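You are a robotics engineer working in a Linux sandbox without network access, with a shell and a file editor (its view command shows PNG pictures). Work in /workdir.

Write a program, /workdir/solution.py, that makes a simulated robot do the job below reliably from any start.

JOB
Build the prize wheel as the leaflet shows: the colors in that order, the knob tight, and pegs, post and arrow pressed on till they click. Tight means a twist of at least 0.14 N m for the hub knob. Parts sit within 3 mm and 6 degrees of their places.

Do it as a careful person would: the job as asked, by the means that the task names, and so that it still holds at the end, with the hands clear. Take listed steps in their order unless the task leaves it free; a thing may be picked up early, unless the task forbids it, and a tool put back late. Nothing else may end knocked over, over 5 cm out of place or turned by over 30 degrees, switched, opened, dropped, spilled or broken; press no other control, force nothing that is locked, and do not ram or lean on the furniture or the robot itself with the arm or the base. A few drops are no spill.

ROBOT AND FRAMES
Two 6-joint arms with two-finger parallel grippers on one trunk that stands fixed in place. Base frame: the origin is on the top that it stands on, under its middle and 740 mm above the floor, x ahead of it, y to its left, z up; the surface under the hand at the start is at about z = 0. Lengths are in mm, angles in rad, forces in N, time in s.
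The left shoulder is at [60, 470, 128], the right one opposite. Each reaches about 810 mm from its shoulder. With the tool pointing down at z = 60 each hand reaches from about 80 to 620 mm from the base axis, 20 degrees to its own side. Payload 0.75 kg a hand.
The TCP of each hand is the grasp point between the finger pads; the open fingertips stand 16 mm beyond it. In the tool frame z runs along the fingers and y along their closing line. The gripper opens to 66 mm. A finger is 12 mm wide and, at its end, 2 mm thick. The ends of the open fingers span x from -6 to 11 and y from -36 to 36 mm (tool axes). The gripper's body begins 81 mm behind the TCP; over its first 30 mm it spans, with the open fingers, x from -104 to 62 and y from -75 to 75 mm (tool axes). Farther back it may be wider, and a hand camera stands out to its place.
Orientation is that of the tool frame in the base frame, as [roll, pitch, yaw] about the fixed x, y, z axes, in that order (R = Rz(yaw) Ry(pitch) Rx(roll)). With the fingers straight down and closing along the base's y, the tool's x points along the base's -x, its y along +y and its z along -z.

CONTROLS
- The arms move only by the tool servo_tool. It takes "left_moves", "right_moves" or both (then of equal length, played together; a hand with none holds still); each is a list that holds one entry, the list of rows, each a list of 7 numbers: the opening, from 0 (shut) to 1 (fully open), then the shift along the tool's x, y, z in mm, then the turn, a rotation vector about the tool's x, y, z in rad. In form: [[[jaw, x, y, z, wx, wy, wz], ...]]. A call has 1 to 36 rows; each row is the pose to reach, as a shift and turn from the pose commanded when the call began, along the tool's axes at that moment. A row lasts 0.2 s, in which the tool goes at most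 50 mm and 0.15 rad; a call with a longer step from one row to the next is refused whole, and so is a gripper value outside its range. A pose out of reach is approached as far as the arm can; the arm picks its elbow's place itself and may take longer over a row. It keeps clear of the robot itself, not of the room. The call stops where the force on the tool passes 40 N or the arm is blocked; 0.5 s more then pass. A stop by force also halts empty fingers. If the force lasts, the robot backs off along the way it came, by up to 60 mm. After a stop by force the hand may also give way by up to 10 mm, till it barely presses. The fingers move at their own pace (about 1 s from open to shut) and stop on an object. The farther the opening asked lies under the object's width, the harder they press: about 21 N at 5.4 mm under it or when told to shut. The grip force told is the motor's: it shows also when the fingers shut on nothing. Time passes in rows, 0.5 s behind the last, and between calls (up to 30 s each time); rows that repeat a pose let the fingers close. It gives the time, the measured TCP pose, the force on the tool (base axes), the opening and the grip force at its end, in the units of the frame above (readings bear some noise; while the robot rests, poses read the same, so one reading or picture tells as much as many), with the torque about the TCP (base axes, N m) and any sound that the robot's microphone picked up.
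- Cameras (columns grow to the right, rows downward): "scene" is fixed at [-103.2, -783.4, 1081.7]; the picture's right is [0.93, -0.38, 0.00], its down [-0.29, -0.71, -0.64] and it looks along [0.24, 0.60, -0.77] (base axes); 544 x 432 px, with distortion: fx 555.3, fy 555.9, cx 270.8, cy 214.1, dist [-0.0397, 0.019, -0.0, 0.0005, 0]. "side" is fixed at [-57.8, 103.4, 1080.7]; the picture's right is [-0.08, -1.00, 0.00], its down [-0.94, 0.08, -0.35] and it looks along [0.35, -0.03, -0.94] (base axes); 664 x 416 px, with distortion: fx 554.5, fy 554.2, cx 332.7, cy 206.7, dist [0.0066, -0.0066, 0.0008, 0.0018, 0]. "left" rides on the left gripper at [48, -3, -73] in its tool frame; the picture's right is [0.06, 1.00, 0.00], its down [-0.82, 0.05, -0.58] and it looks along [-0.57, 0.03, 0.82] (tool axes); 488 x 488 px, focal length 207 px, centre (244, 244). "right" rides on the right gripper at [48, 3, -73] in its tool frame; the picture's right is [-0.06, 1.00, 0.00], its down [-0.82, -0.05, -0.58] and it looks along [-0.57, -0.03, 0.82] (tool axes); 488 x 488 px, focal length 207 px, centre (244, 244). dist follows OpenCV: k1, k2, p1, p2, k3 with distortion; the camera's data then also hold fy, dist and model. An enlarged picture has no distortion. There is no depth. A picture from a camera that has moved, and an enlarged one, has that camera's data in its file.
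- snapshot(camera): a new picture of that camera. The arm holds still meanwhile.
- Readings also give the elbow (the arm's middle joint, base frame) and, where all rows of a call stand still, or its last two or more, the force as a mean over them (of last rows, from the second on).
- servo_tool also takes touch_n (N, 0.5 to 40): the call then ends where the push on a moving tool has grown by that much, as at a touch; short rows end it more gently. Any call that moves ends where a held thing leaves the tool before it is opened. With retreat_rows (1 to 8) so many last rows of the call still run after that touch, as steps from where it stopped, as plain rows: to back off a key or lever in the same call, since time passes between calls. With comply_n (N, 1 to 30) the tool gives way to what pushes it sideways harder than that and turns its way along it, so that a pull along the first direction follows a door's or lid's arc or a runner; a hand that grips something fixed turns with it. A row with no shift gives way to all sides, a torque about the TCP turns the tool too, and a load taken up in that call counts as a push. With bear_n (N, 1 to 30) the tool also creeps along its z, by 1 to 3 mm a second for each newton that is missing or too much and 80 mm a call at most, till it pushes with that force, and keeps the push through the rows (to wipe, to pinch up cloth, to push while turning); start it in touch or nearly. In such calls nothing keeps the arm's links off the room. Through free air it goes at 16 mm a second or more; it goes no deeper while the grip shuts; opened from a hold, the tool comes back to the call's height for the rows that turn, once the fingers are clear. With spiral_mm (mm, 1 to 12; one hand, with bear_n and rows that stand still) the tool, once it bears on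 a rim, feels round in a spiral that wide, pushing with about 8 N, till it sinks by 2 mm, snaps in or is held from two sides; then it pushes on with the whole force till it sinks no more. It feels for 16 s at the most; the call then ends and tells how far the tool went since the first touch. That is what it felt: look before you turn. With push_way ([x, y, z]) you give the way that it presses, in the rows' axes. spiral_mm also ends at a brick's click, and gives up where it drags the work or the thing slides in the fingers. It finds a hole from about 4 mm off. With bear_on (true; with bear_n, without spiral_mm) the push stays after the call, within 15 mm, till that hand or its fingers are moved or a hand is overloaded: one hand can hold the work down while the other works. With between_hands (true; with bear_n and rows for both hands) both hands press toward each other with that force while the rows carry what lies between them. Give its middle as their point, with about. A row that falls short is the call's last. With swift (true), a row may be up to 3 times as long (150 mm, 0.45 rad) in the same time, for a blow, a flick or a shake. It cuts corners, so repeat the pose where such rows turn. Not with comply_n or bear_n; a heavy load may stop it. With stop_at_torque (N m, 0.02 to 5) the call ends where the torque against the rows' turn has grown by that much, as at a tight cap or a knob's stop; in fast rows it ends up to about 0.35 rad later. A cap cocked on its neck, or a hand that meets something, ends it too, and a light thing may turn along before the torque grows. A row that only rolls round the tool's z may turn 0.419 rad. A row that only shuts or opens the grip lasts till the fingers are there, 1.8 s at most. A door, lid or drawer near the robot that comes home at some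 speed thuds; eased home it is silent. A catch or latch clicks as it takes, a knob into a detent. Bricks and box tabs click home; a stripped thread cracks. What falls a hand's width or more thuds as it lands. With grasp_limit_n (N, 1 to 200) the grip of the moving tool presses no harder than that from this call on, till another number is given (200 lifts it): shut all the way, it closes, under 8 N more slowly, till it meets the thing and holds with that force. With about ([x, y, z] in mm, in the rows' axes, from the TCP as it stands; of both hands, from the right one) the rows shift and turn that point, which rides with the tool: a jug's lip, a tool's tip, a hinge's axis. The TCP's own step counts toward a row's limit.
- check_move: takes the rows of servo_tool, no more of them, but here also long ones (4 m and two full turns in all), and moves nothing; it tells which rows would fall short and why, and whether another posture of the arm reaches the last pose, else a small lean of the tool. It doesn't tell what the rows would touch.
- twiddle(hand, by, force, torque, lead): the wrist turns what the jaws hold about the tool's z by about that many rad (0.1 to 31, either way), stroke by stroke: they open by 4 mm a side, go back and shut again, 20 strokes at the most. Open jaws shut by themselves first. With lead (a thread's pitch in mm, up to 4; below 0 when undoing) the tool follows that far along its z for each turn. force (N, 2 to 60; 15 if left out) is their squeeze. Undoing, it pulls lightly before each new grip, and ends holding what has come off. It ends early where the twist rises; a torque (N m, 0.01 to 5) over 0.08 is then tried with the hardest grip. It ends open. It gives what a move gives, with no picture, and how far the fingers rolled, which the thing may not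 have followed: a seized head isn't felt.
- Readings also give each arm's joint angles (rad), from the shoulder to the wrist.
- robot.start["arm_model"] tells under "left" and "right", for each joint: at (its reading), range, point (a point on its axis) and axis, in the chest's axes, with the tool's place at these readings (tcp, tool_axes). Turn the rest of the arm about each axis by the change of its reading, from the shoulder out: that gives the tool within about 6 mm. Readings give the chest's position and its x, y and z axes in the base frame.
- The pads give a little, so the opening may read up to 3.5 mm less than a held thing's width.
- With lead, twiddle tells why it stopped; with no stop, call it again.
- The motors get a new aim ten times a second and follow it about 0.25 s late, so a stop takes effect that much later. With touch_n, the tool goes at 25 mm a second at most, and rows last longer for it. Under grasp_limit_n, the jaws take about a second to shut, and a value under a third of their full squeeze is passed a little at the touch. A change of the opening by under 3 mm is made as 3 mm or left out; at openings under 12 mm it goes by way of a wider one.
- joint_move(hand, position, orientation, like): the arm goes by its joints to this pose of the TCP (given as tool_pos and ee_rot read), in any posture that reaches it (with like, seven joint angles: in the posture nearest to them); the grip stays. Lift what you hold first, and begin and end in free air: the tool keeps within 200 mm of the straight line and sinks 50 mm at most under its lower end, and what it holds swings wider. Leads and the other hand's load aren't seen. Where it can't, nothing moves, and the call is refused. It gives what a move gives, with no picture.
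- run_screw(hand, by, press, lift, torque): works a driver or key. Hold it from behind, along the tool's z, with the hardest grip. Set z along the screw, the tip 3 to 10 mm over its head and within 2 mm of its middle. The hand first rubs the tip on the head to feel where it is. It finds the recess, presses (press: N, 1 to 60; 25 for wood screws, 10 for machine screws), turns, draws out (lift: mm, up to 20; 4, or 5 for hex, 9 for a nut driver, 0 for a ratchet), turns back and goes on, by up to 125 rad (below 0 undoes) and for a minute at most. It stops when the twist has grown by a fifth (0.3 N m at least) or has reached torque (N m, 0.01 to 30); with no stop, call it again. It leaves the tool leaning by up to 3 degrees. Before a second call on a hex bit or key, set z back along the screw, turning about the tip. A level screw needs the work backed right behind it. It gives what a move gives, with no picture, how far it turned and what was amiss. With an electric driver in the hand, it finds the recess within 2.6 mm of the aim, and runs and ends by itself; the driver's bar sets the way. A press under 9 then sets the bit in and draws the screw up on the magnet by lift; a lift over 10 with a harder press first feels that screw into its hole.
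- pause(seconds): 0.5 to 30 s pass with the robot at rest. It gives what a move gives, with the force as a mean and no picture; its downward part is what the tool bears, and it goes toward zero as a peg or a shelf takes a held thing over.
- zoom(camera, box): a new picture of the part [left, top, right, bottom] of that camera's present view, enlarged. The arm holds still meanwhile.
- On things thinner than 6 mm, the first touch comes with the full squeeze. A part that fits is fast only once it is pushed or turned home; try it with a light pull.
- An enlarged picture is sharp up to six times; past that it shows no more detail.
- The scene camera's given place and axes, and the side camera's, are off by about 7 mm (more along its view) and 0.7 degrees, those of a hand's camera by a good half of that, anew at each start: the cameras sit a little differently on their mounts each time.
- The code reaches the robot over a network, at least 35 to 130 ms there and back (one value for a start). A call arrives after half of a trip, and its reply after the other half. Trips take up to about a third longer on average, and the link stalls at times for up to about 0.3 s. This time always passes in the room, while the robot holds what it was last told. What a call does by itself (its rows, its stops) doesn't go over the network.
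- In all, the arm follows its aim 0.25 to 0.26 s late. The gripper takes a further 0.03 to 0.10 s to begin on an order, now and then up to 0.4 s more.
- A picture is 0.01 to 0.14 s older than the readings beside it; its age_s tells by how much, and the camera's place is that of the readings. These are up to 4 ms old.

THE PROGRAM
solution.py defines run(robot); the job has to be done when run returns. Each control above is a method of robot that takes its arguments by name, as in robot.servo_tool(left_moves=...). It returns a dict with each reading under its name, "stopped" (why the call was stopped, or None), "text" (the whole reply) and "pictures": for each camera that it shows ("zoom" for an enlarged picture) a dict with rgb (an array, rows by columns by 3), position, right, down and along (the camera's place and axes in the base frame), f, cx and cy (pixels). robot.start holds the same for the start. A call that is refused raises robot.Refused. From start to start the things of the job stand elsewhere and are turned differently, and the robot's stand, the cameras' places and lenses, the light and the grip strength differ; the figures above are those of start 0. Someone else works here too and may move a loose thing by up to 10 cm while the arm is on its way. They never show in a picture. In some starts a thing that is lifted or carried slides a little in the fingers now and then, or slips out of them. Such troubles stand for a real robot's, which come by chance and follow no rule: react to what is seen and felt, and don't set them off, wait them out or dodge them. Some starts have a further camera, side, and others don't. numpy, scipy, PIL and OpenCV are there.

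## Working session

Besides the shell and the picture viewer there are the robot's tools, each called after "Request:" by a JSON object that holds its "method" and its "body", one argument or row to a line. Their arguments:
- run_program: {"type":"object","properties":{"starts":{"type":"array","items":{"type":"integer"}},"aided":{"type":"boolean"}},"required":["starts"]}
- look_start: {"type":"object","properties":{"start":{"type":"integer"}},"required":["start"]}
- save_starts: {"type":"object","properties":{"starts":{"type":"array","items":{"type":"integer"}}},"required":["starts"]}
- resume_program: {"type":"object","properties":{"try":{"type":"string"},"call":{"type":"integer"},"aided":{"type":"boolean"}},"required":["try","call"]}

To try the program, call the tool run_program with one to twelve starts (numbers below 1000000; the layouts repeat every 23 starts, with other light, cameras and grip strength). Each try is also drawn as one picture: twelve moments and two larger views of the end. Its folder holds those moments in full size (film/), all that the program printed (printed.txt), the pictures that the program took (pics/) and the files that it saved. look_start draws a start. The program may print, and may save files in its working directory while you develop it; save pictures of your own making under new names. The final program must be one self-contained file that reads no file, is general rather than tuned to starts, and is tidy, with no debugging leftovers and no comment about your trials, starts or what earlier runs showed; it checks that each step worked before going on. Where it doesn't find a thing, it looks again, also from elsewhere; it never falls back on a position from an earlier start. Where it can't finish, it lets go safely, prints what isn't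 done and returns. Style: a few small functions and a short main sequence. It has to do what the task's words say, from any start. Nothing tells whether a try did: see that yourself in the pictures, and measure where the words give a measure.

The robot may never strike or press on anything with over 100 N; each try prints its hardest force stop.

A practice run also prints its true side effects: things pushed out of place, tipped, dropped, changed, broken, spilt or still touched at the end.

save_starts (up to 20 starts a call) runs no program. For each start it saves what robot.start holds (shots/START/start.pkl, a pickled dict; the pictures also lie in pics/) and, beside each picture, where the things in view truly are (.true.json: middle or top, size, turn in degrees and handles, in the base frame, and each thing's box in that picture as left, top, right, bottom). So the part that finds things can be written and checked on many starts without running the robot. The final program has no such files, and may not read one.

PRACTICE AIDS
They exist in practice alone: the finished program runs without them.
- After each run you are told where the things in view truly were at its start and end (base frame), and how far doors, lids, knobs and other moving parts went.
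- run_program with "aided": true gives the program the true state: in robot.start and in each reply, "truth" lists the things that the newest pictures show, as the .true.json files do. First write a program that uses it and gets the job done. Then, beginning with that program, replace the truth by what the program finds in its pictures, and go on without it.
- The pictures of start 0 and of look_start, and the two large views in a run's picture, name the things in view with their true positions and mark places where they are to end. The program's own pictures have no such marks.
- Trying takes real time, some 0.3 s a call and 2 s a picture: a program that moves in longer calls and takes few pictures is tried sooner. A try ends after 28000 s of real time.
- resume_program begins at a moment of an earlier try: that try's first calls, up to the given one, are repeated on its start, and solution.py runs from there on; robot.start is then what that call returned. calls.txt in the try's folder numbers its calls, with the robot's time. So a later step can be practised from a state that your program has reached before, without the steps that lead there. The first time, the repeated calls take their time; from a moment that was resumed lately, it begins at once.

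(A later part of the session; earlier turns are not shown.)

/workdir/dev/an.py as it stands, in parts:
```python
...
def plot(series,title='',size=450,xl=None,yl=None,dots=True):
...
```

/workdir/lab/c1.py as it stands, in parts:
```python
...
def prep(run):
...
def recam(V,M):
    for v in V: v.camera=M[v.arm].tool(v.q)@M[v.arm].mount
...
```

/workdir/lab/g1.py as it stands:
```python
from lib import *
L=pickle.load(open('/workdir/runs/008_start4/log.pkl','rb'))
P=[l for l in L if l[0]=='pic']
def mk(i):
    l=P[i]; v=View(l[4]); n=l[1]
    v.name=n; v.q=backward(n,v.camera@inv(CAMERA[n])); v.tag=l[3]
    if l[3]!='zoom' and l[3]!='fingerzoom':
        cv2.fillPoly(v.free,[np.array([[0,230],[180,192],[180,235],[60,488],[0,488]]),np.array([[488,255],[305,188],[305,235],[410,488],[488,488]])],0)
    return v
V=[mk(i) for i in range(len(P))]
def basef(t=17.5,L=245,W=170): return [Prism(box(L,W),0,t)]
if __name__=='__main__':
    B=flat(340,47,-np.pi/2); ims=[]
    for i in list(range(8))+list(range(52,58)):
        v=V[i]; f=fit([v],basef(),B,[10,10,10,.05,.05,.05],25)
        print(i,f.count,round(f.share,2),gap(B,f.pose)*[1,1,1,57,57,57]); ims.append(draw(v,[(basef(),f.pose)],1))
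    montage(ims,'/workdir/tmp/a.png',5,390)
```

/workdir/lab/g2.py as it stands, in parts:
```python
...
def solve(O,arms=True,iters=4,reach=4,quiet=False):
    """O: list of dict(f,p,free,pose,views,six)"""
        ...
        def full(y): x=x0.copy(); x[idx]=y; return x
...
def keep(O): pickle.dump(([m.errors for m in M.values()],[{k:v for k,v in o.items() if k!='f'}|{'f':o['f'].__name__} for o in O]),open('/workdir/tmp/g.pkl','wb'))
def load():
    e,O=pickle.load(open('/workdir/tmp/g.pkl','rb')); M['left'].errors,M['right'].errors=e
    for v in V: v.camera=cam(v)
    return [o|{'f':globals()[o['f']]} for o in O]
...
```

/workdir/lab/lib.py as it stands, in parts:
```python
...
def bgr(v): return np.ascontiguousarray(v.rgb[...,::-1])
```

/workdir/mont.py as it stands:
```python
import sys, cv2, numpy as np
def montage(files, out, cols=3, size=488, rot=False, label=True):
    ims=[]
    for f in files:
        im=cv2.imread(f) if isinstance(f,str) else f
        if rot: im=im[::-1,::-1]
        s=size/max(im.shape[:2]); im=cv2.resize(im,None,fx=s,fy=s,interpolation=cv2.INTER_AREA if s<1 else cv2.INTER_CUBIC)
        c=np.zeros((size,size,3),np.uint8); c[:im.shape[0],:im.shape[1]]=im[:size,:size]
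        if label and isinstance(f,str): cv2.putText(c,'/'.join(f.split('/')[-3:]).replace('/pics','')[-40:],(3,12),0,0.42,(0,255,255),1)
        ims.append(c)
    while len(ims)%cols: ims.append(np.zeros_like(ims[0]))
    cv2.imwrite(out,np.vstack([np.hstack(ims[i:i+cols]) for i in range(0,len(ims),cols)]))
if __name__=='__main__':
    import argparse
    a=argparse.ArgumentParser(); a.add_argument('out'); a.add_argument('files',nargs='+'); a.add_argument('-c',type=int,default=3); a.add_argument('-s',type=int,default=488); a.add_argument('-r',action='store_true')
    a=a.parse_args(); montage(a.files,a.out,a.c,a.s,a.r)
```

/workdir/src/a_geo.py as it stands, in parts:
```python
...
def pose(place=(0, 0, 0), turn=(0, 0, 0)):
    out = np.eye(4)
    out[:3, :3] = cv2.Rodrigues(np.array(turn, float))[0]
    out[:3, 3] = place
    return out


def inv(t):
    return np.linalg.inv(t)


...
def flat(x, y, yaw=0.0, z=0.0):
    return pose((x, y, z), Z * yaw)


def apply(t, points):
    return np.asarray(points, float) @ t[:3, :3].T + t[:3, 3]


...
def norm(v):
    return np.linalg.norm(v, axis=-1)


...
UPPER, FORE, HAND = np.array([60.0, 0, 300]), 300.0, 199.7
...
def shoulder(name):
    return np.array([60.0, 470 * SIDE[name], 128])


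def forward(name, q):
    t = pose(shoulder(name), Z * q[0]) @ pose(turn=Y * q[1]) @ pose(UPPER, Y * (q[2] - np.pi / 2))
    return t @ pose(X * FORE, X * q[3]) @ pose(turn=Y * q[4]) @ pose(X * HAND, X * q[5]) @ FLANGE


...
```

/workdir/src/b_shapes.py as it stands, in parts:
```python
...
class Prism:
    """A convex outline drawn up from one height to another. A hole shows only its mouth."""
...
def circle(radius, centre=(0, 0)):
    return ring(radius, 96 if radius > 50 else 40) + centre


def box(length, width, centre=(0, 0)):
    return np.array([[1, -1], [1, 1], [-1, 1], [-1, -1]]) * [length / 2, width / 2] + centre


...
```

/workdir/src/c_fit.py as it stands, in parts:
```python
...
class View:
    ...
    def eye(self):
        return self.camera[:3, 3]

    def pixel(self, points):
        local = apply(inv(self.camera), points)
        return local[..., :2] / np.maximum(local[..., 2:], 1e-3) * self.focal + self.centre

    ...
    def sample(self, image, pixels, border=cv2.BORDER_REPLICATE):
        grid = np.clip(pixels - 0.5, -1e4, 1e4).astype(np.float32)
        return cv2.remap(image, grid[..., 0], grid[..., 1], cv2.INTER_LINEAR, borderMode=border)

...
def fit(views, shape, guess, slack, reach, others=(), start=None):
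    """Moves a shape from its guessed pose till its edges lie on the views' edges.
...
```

```bash
cd /workdir/lab; cat > lag.py <<'E'
from lib import *
sys.path.insert(0,'/workdir/dev'); from an import plot
def levers(n,q):
    t=forward(n,q); s=shoulder(n); u=np.array([np.cos(q[0]),np.sin(q[0]),0]); e=(pose(turn=Y*q[1])[:3,:3]@UPPER)[0]; w=(t[:3,3]-t[:3,2]*HAND-s)@u; c=t[:3,2]@u
    return e,w,c,t
D=[]
for k,f in enumerate(sorted(glob.glob('/workdir/runs/0[01][90]*/tags.pkl'))):
    for n,qc,q,d,tot in pickle.load(open(f,'rb'))[1]:
        e,w,c,t=levers(n,q); ax5=(pose(turn=Z*q[0])@pose(turn=Y*(q[1]+q[2]-np.pi/2))@pose(turn=X*q[3]))[:3,:3]; g=np.cross(t[:3,2],-Z)
        tau=[0,(0.4*e+0.35*(e+w)+0.9*(w+80*c))/100,(0.35*(w-e)+0.9*(w-e+80*c))/100,g@ax5[:,0],g@ax5[:,1],0]
        D.append((k*2+(n=='left'),q-qc,d,tot,tau))
K=np.array([d[0] for d in D]); E=np.array([d[1] for d in D])*1000; dr=np.array([d[2] for d in D]); tau=np.array([d[4] for d in D]); tot=np.array([d[3] for d in D])
ims=[]
for j in range(6):
    ok=(abs(dr[:,j])>0.004)&(np.sign(tot[:,j])==np.sign(dr[:,j]))&(abs(tot[:,j])>0.06)
    for s in (1,-1):
        m=ok&(dr[:,j]*s>0); A=np.c_[np.ones(m.sum()),tau[m,j]]; x=np.linalg.lstsq(A,E[m,j],rcond=None)[0]; r=E[m,j]-A@x
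        print(j,s,m.sum(),x,'rms %.1f'%r.std(),[round(float(np.mean(r[K[m]==k])),1) for k in np.unique(K[m])])
    im=np.full((400,400,3),255,np.uint8); xs=tau[ok,j] if j in(1,2,3,4) else dr[ok,j]; ys=E[ok,j]
    im=plot([(np.array([x]),np.array([y])) for x,y in zip(xs,ys)][:1]+[(np.array([xs.min(),xs.max()]),np.array([0,0]))],'j%d'%j,450,(xs.min(),xs.max()),(ys.min(),ys.max()))
    for x,y,s in zip(xs,ys,dr[ok,j]): cv2.circle(im,(int(30+(x-xs.min())/np.ptp(xs)*410),int(430-(y-ys.min())/np.ptp(ys)*410)),2,(0,0,255) if s>0 else (255,0,0),-1)
    ims.append(im)
montage(ims,'/workdir/tmp/a.png',3,450)
E
python3 lag.py
```

```text
0 1 58 [-3.14  0.  ] rms 2.8 [0.7, 0.1, 0.9, 0.8, 0.6, -2.1, -1.3, -0.7, 0.7, 0.0, 1.1]
0 -1 65 [3.45 0.  ] rms 2.8 [-0.7, -0.2, 2.4, -1.2, 5.8, -1.0, -1.6, 2.1, 0.5, 1.4, 1.2, 0.4, -0.1, -1.5]
1 1 69 [-7.28  1.82] rms 5.4 [-0.2, -2.3, -0.2, 1.3, 0.1, 2.1, 2.5, 2.1, -0.6, -1.6, -3.6]
1 -1 62 [11.45  4.33] rms 2.9 [-1.0, 1.8, -1.2, -0.1, -2.7, 0.4, 0.9, -2.1, -2.0, -1.4, 4.1, 2.6, 1.4, -0.0]
2 1 62 [ 9.52 -2.54] rms 4.1 [0.2, -1.2, -1.9, -0.4, -1.0, -1.1, -4.1, -1.7, 2.7, 4.9, -0.5, -0.6, 0.3, 1.2]
2 -1 34 [-166.62   46.71] rms 10.9 [-2.2, 4.5, 5.2, -1.9, 3.8, -3.8, -8.3, -5.6, 2.9, 3.4, 3.0]
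3 1 31 [-3.24  5.63] rms 2.2 [2.0, 0.6, 4.8, -0.4, -1.2, 0.2, -1.6, -0.6, 0.2, -0.2, -0.4]
3 -1 33 [2.49 6.68] rms 2.0 [-1.0, 0.5, 0.6, 0.3, 0.3, 1.7, -0.1, 2.7, -2.2, -1.8, -1.3]
4 1 27 [-2.18  6.88] rms 5.8 [-0.8, -3.8, 2.0, -4.1, 0.9, 2.4, -1.4, 1.1, -3.4, -1.5, 1.9]
4 -1 62 [2.98 5.88] rms 4.2 [2.3, -1.1, 1.5, -4.0, 4.2, 3.4, 0.8, 1.1, -1.0, -3.2, 1.2, 0.4, -0.1, -1.3]
5 1 43 [-3.72  0.  ] rms 4.8 [-2.0, -1.7, 1.8, 2.4, 1.0, 2.8, -1.4, 0.2, -7.0, 0.9, 2.7]
5 -1 44 [4.17 0.  ] rms 3.0 [-1.5, 0.2, 3.2, -0.5, 6.5, -0.6, 0.2, -1.7, 0.9, -4.0, 1.1, 3.6, -0.2, -0.0]
```

View /workdir/tmp/a.png

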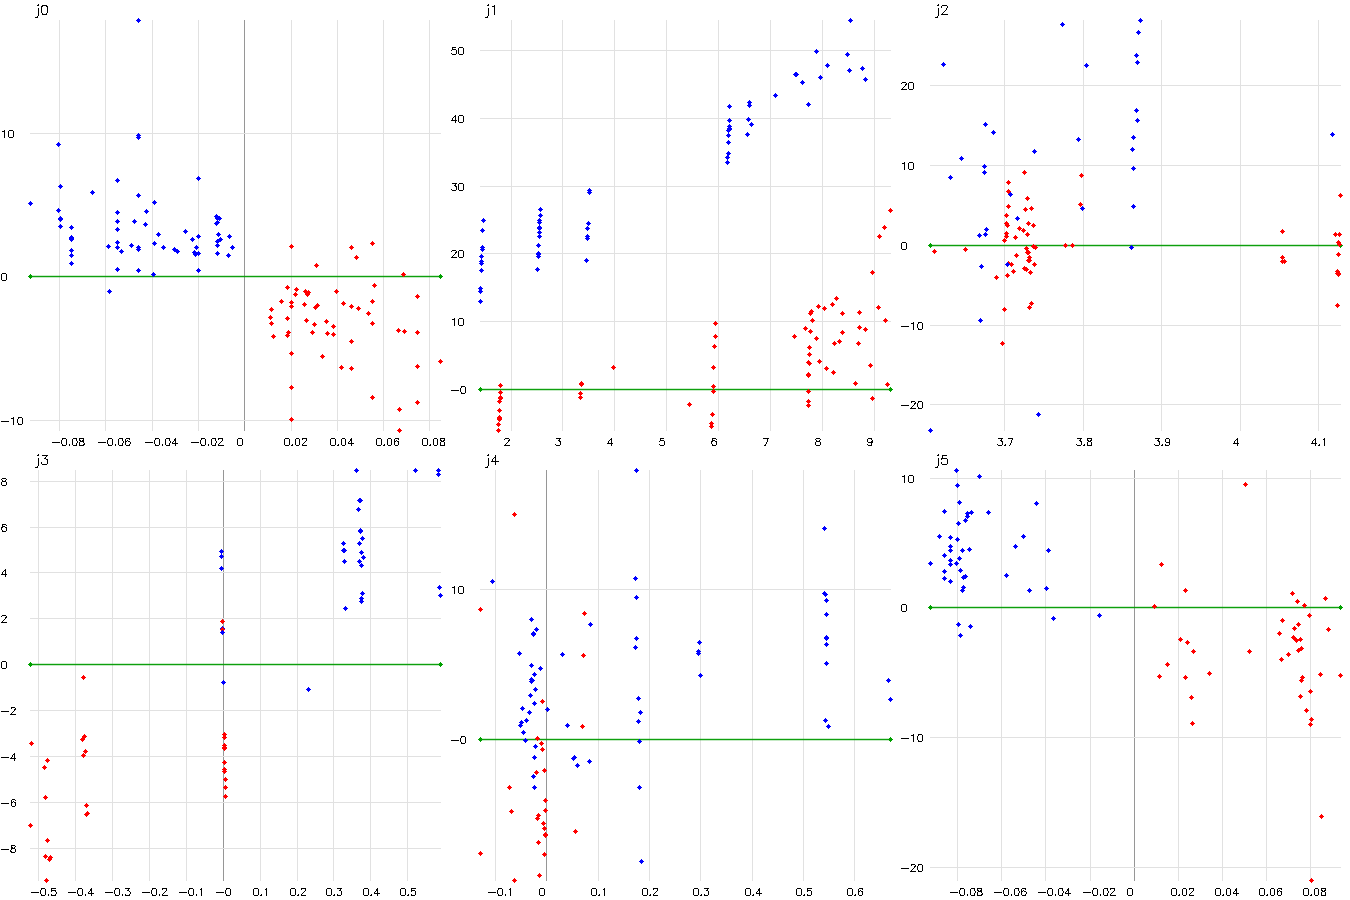

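```bash
cd /workdir/lab; cat > fing.py <<'E'
from c1 import *
log,V,M,T=prep('009_start1'); e,P=pickle.load(open('/workdir/tmp/cal_009_start1.pkl','rb'))
for n in M: M[n].errors=e[n]
recam(V,M); tags=pickle.load(open('/workdir/runs/009_start1/tags.pkl','rb'))[0]
G=np.stack(np.meshgrid(np.arange(-40,50.),np.arange(-3,45.),np.arange(-80,19.),indexing='ij'),-1); F=G.reshape(-1,3); keep=np.zeros(len(F))
def carve(v,tool,w,grow):
    m=(cv2.GaussianBlur(v.rgb,(0,0),0.7).max(2)<85).astype(np.uint8)
    if grow: m=cv2.dilate(m,np.ones((grow,grow),np.uint8))
    for s in (1,-1):
        p=F*[1,s,1]+[0,s*w/2,0]; px=v.pixel(apply(tool,p)).astype(int); ok=(px>=0).all(1)&(px<488).all(1)&(apply(inv(v.camera)@tool,p)[:,2]>3)
        keep[ok]+=1-m[px[ok,1],px[ok,0]]
ims=[]
for v,t in zip(V[-4:],tags[-4:]):
    tool=M['left'].tool(t[1])
    tips=v.pixel(apply(tool,[[8,33,16],[-1.3,33,15.3],[8,-33,16],[-1.3,-33,15.3]])); im=cv2.resize(bgr(v),None,fx=2,fy=2)
    for u in tips: cv2.circle(im,tuple(np.int32(u*2)),2,(0,0,255),-1)
    ims.append(im[:700,100:800]); carve(v,tool,66,5)
import g2
g2.load()
for i in list(range(68,84)):
    v=g2.V[i]; carve(v,g2.M[v.name].tool(v.q),g2.P[i][5][v.name+'_gripper_width'],3)
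K=(keep==0).reshape(G.shape[:3])
for z in range(18,-81,-5):
    p=G[:,:,z+80][K[:,:,z+80]]
    if len(p): print(z,'x',p[:,0].min(),p[:,0].max(),'u',p[:,1].min(),p[:,1].max())
for ax in (0,1): ims.append(cv2.cvtColor(np.uint8(K.sum(ax)*8).clip(0,255),cv2.COLOR_GRAY2BGR))
montage(ims,'/workdir/tmp/a.png',3,500)
E
python3 fing.py
```

```text
13 x -3.0 9.0 u 0.0 6.0
8 x -6.0 10.0 u 0.0 9.0
3 x -8.0 11.0 u 0.0 13.0
-2 x -11.0 13.0 u -1.0 15.0
-7 x -14.0 14.0 u 0.0 19.0
-12 x -16.0 16.0 u -1.0 22.0
-17 x -19.0 17.0 u 0.0 25.0
-22 x -21.0 18.0 u 0.0 28.0
-27 x -23.0 19.0 u 0.0 32.0
-32 x -26.0 21.0 u 0.0 35.0
-37 x -28.0 22.0 u 3.0 38.0
-42 x -31.0 25.0 u 0.0 41.0
-47 x -32.0 28.0 u 4.0 42.0
-52 x -34.0 32.0 u 5.0 41.0
-57 x -30.0 29.0 u 5.0 42.0
-62 x -26.0 24.0 u 6.0 40.0
-67 x -26.0 24.0 u 5.0 40.0
-72 x -26.0 25.0 u -3.0 44.0
-77 x -40.0 46.0 u -3.0 44.0
```

View /workdir/tmp/a.png

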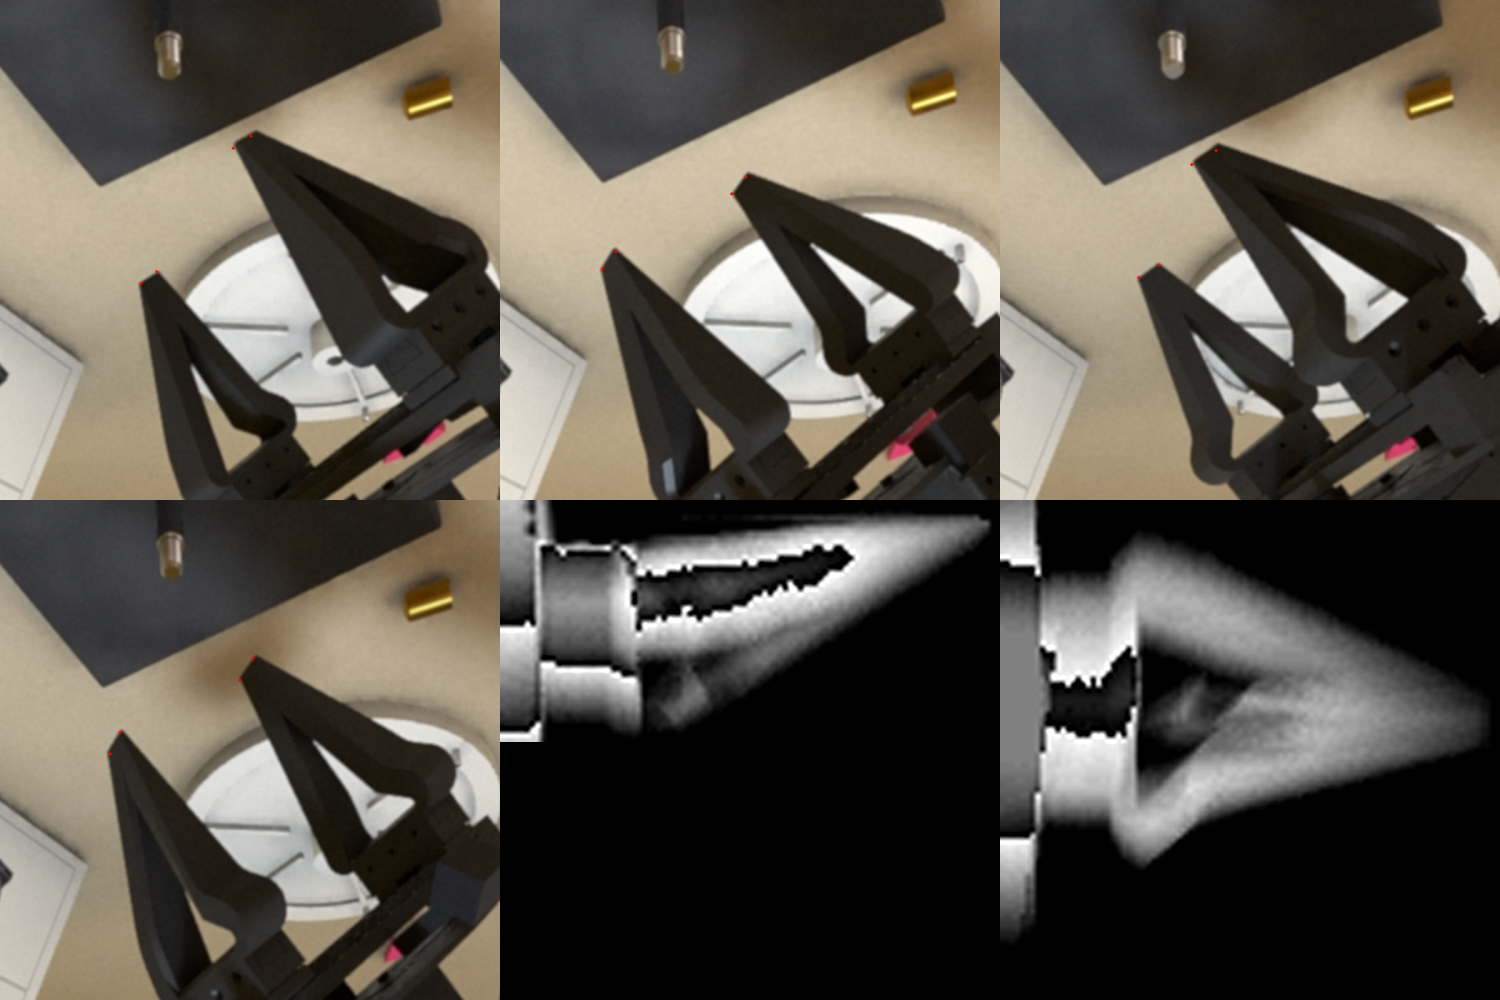

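```bash
cd /workdir/lab; cat > fing2.py <<'E'
from c1 import *
import g2
g2.load()
FINGER=[(16,-1.4,8.3,0,2),(-38,-27,22,4.5,24.5),(-51,-33,31,5.5,28),(-62,-25,24,6,28),(-81,-25,24,6,40)]
ims=[]
for i in (68,72,74,73,78,82,81,83):
    v=g2.V[i]; tool=g2.M[v.name].tool(v.q); w=g2.P[i][5][v.name+'_gripper_width']; im=np.uint8(255*(v.rgb[...,::-1]/255)**0.5).copy()
    for s in (1,-1):
        for a,b in zip(FINGER,FINGER[1:3]):
            p=[[x,s*(w/2+u),z] for z,x0,x1,u0,u1 in (a,b) for x in (x0,x1) for u in (u0,u1)]
            cv2.polylines(im,[cv2.convexHull(np.int32(v.pixel(apply(tool,p))))],True,(0,0,255))
    ims.append(im)
montage(ims,'/workdir/tmp/a.png',4,488)
ims=[]
for run in ('009_start1','010_start3','010_start5','010_start7'):
    log,V,M,T=prep(run); e,P=pickle.load(open('/workdir/tmp/cal_%s.pkl'%run,'rb'))
    for n in M: M[n].errors=e[n]
    recam(V,M); g=np.stack(np.meshgrid(np.arange(700,-700,-2.5),np.arange(850,-150,-2.5)),-1)[...,::-1]; g=np.insert(g,2,0,-1); st=[]
    for v in V:
        if v.zoom: continue
        px=v.pixel(g); im=v.sample(v.rgb,px,cv2.BORDER_CONSTANT).astype(np.float32); ok=v.sample(v.free,px,cv2.BORDER_CONSTANT)>0
        ok&=norm(g-v.eye)<v.eye[2]*1.9; im[~ok]=np.nan; st.append(im)
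    im=np.nan_to_num(np.nanmedian(st,0)).astype(np.uint8)[...,::-1].copy()
    for x in (0,500,550,600): cv2.line(im,(0,int((850-x)/2.5)),(20,int((850-x)/2.5)),(0,0,255))
    ims.append(im)
cv2.imwrite('/workdir/tmp/b.png',np.vstack([np.hstack(ims[:2]),np.hstack(ims[2:])]))
E
python3 fing2.py 2>&1 | grep -v -i nan
```

```text
(no output)
```

View /workdir/tmp/a.png

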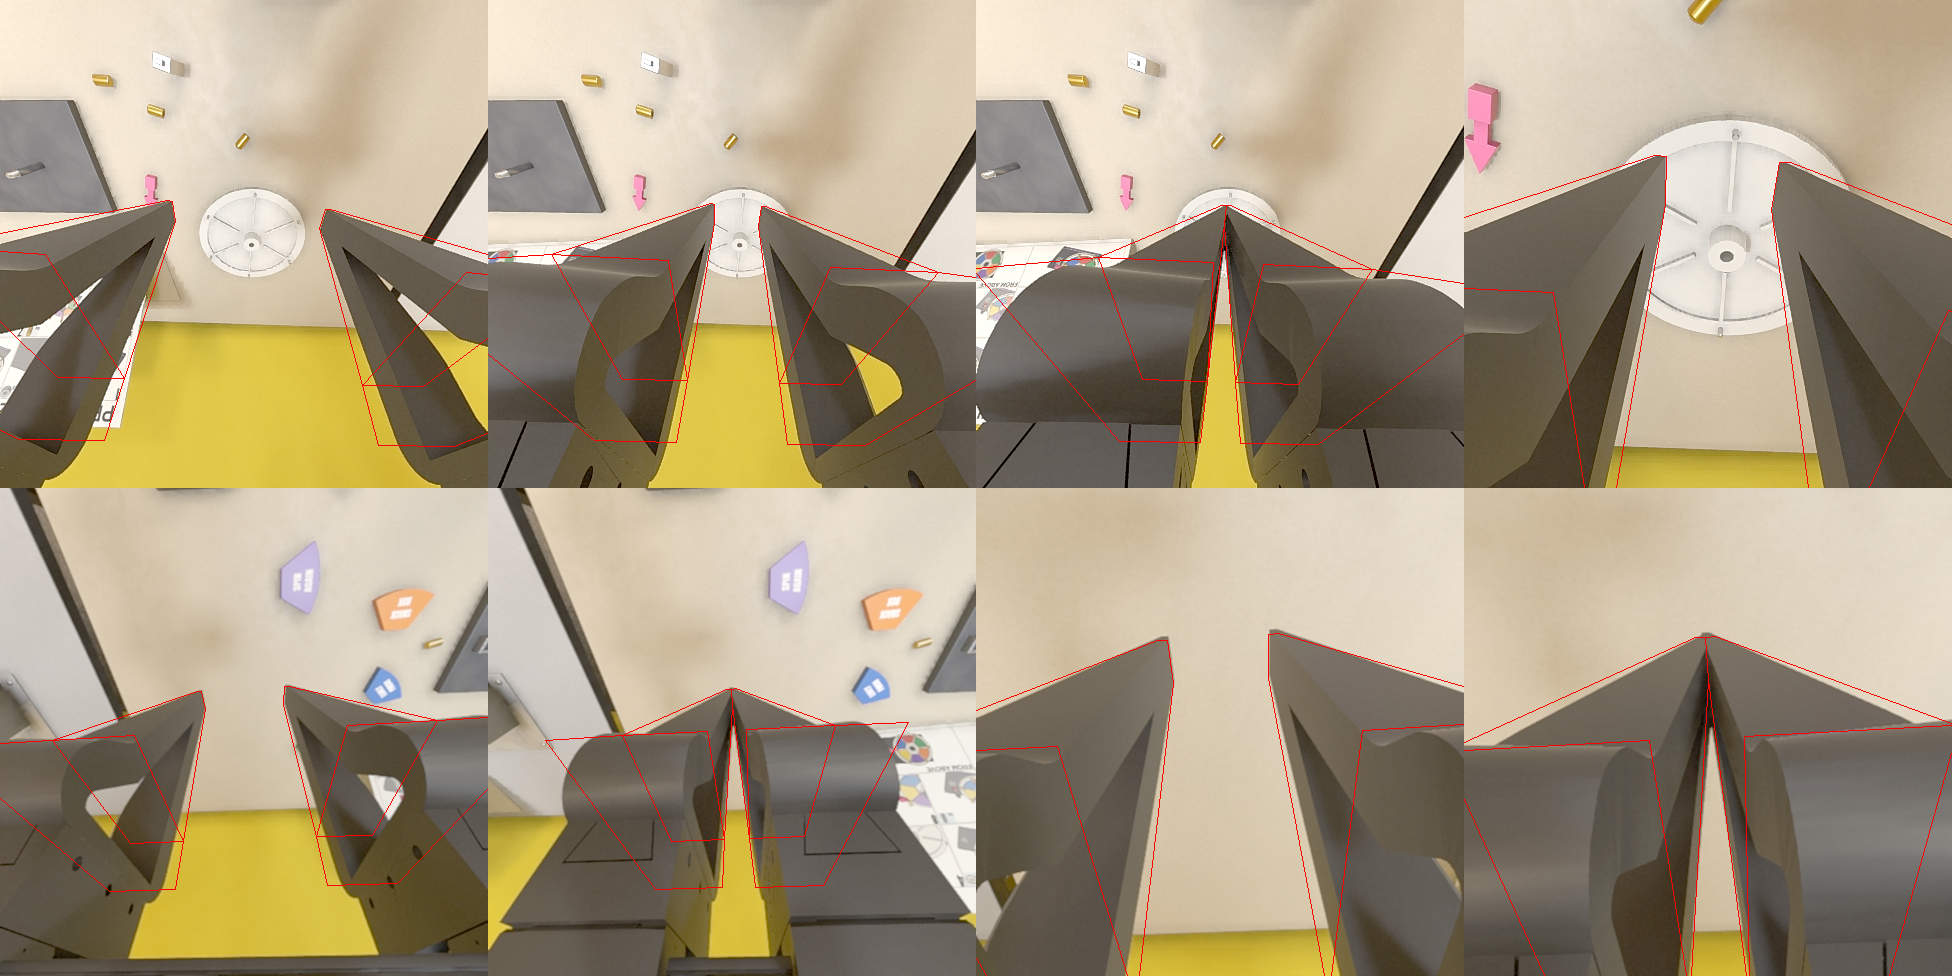

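View /workdir/tmp/b.png

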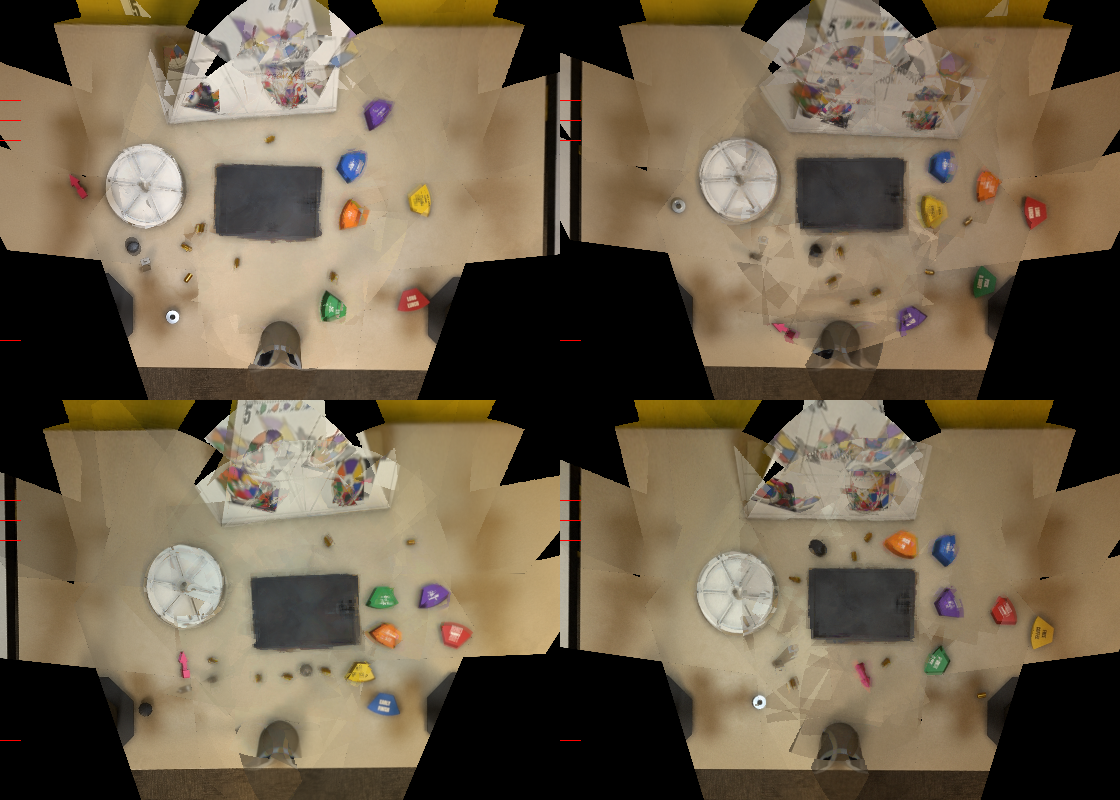

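```bash
cd /workdir/lab; cat >> c1.py <<'E'
def ready(run):
    log,V,M,T=prep(run); e,P=pickle.load(open('/workdir/tmp/cal_%s.pkl'%run,'rb'))
    for n in M: M[n].errors=e[n]
    recam(V,M); return log,V,M,P
def tri(obs):
    A=np.zeros((3,3)); b=np.zeros(3)
    for v,u in obs:
        d=v.camera[:3,:3]@np.r_[(np.array(u)-v.centre)/v.focal,1]; d/=norm(d); Q=np.eye(3)-np.outer(d,d); A+=Q; b+=Q@v.eye
    return np.linalg.solve(A,b)
E
cat > leaf.py <<'E'
from c1 import *
log,V,M,P=ready('009_start1'); k=488/600
a=tri([(V[1],(169,152)),(V[2],(366,87)),(V[3],(419,184)),(V[0],(190,264))]); b=tri([(V[14],(233,176)),(V[13],(415,181)),(V[-6],(246*k,79*k)),(V[-5],(181*k,71*k))])
w=tri([(V[2],(197,228)),(V[3],(293,313)),(V[14],(285,228)),(V[15],(185,308)),(V[-5],(411*k,179*k))])
u=(a-b)/norm(a-b); up=w-b-u*((w-b)@u); print(a,b,w,norm(a-b),(w-b)@u,norm(up),np.degrees(np.arcsin(up[2]/norm(up)))); up/=norm(up)
g=np.stack(np.meshgrid(np.arange(450,-30,-.6),np.arange(380,-30,-.6)),-1); g=b+g[...,:1]*u+g[...,1:]*up
ims=[v.sample(v.rgb,v.pixel(g),cv2.BORDER_CONSTANT)[...,::-1] for v in (V[-6],V[-5],V[2],V[9])]
for im in ims:
    im=im.copy()
cv2.imwrite('/workdir/tmp/a.png',np.vstack([np.hstack(ims[:2]),np.hstack(ims[2:])]))
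E
python3 leaf.py
```

```text
[541.59 278.9    4.96] [ 564.81 -135.56   12.16] [587.86 -20.48  41.63] 415.1679558843092 113.0853815087627 43.07457806578487 46.85759837435332
```

View /workdir/tmp/a.png

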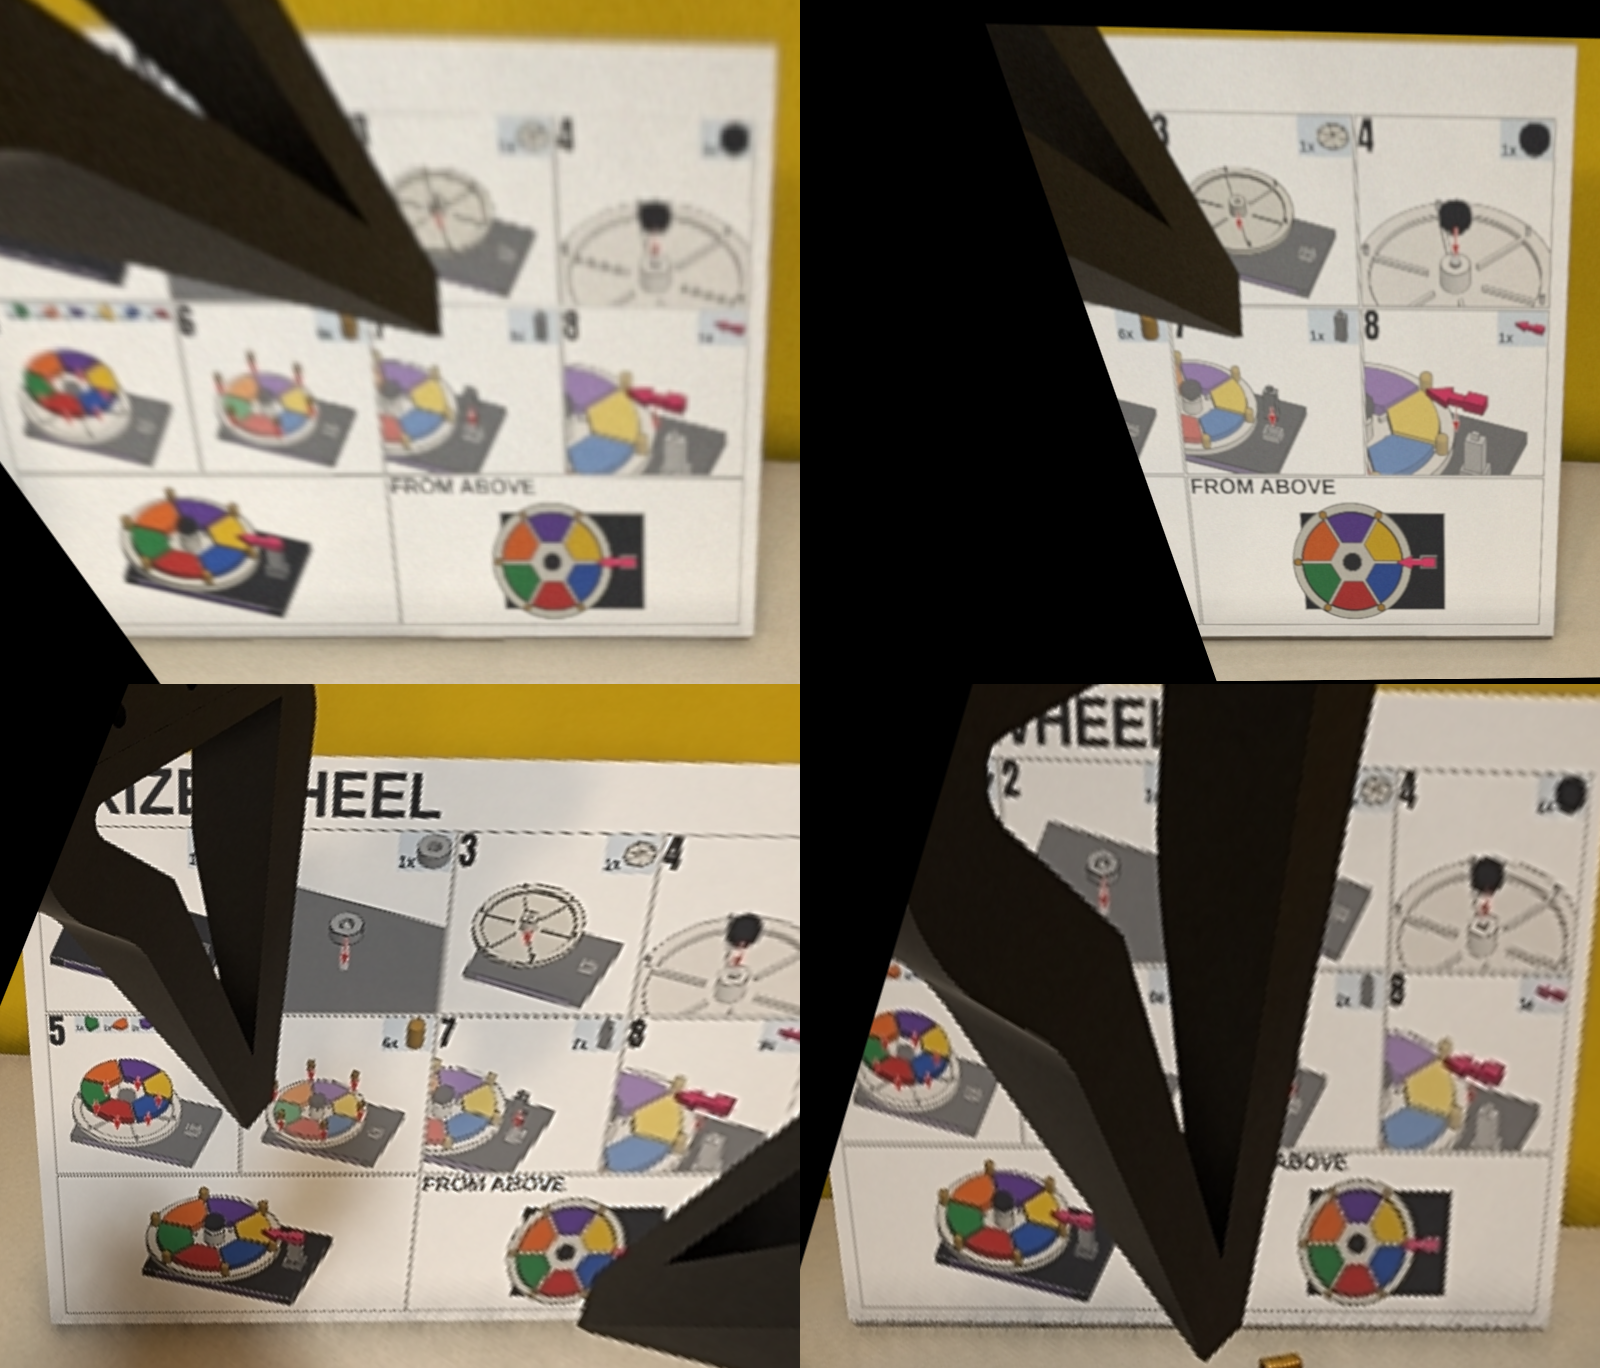

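```bash
cd /workdir/lab; cat > leaf.py <<'E'
from c1 import *
ims=[]
for run,x,y,a in (('009_start1',553,72,0.056),('010_start3',515,-90,-0.035),('010_start5',555,-70,.07),('010_start7',553,0,-0.01)):
    log,V,M,P=ready(run)
    S=[Prism(box(297,420,(148.5,0)),-0.1,0,foot=False)]
    W=flat(x,y,a,5)@pose(turn=-Y*np.radians(60))
    f=max((fit(V,S,W@pose(turn=Y*t),[10,10,5,.02,.1,.05],20) for t in (-.1,0,.1)),key=lambda f:f.count); W=f.pose
    print(f.count,f.share,W[:3,3],np.degrees(Rotation.from_matrix(W[:3,:3]).as_euler('xyz')))
    g=np.stack(np.meshgrid(np.arange(230,-230,-1.),np.arange(320,-20,-1.)),-1)[...,::-1]; g=apply(W,np.insert(g,2,0,-1)); st=[]
    for v in V:
        px=v.pixel(g); im=v.sample(v.rgb,px,cv2.BORDER_CONSTANT).astype(np.float32); ok=v.sample(v.free,px,cv2.BORDER_CONSTANT)>0
        im[~ok|(norm(g-v.eye)>500)]=np.nan; st.append(im)
    im=np.nan_to_num(np.nanmedian(st,0)).astype(np.uint8)[...,::-1].copy(); cv2.rectangle(im,(20,23),(440,320),(0,0,255)); ims.append(cv2.resize(im,None,fx=1.5,fy=1.5))
cv2.imwrite('/workdir/tmp/a.png',np.vstack([np.hstack(ims[:2]),np.hstack(ims[2:])]))
E
python3 leaf.py 2>&1 | grep -iv nan
```

```text
1225 0.8626760563380281 [551.96  71.3    7.29] [  0.26 -60.67   4.21]
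973 0.8337617823479005 [509.18 -86.6    6.56] [ -0.44 -60.94  -1.87]
700 0.7616974972796517 [554.99 -64.15   8.18] [  1.58 -61.56   4.76]
523 0.49857006673021925 [547.49   3.08   7.57] [  1.84 -52.01  -1.37]
```

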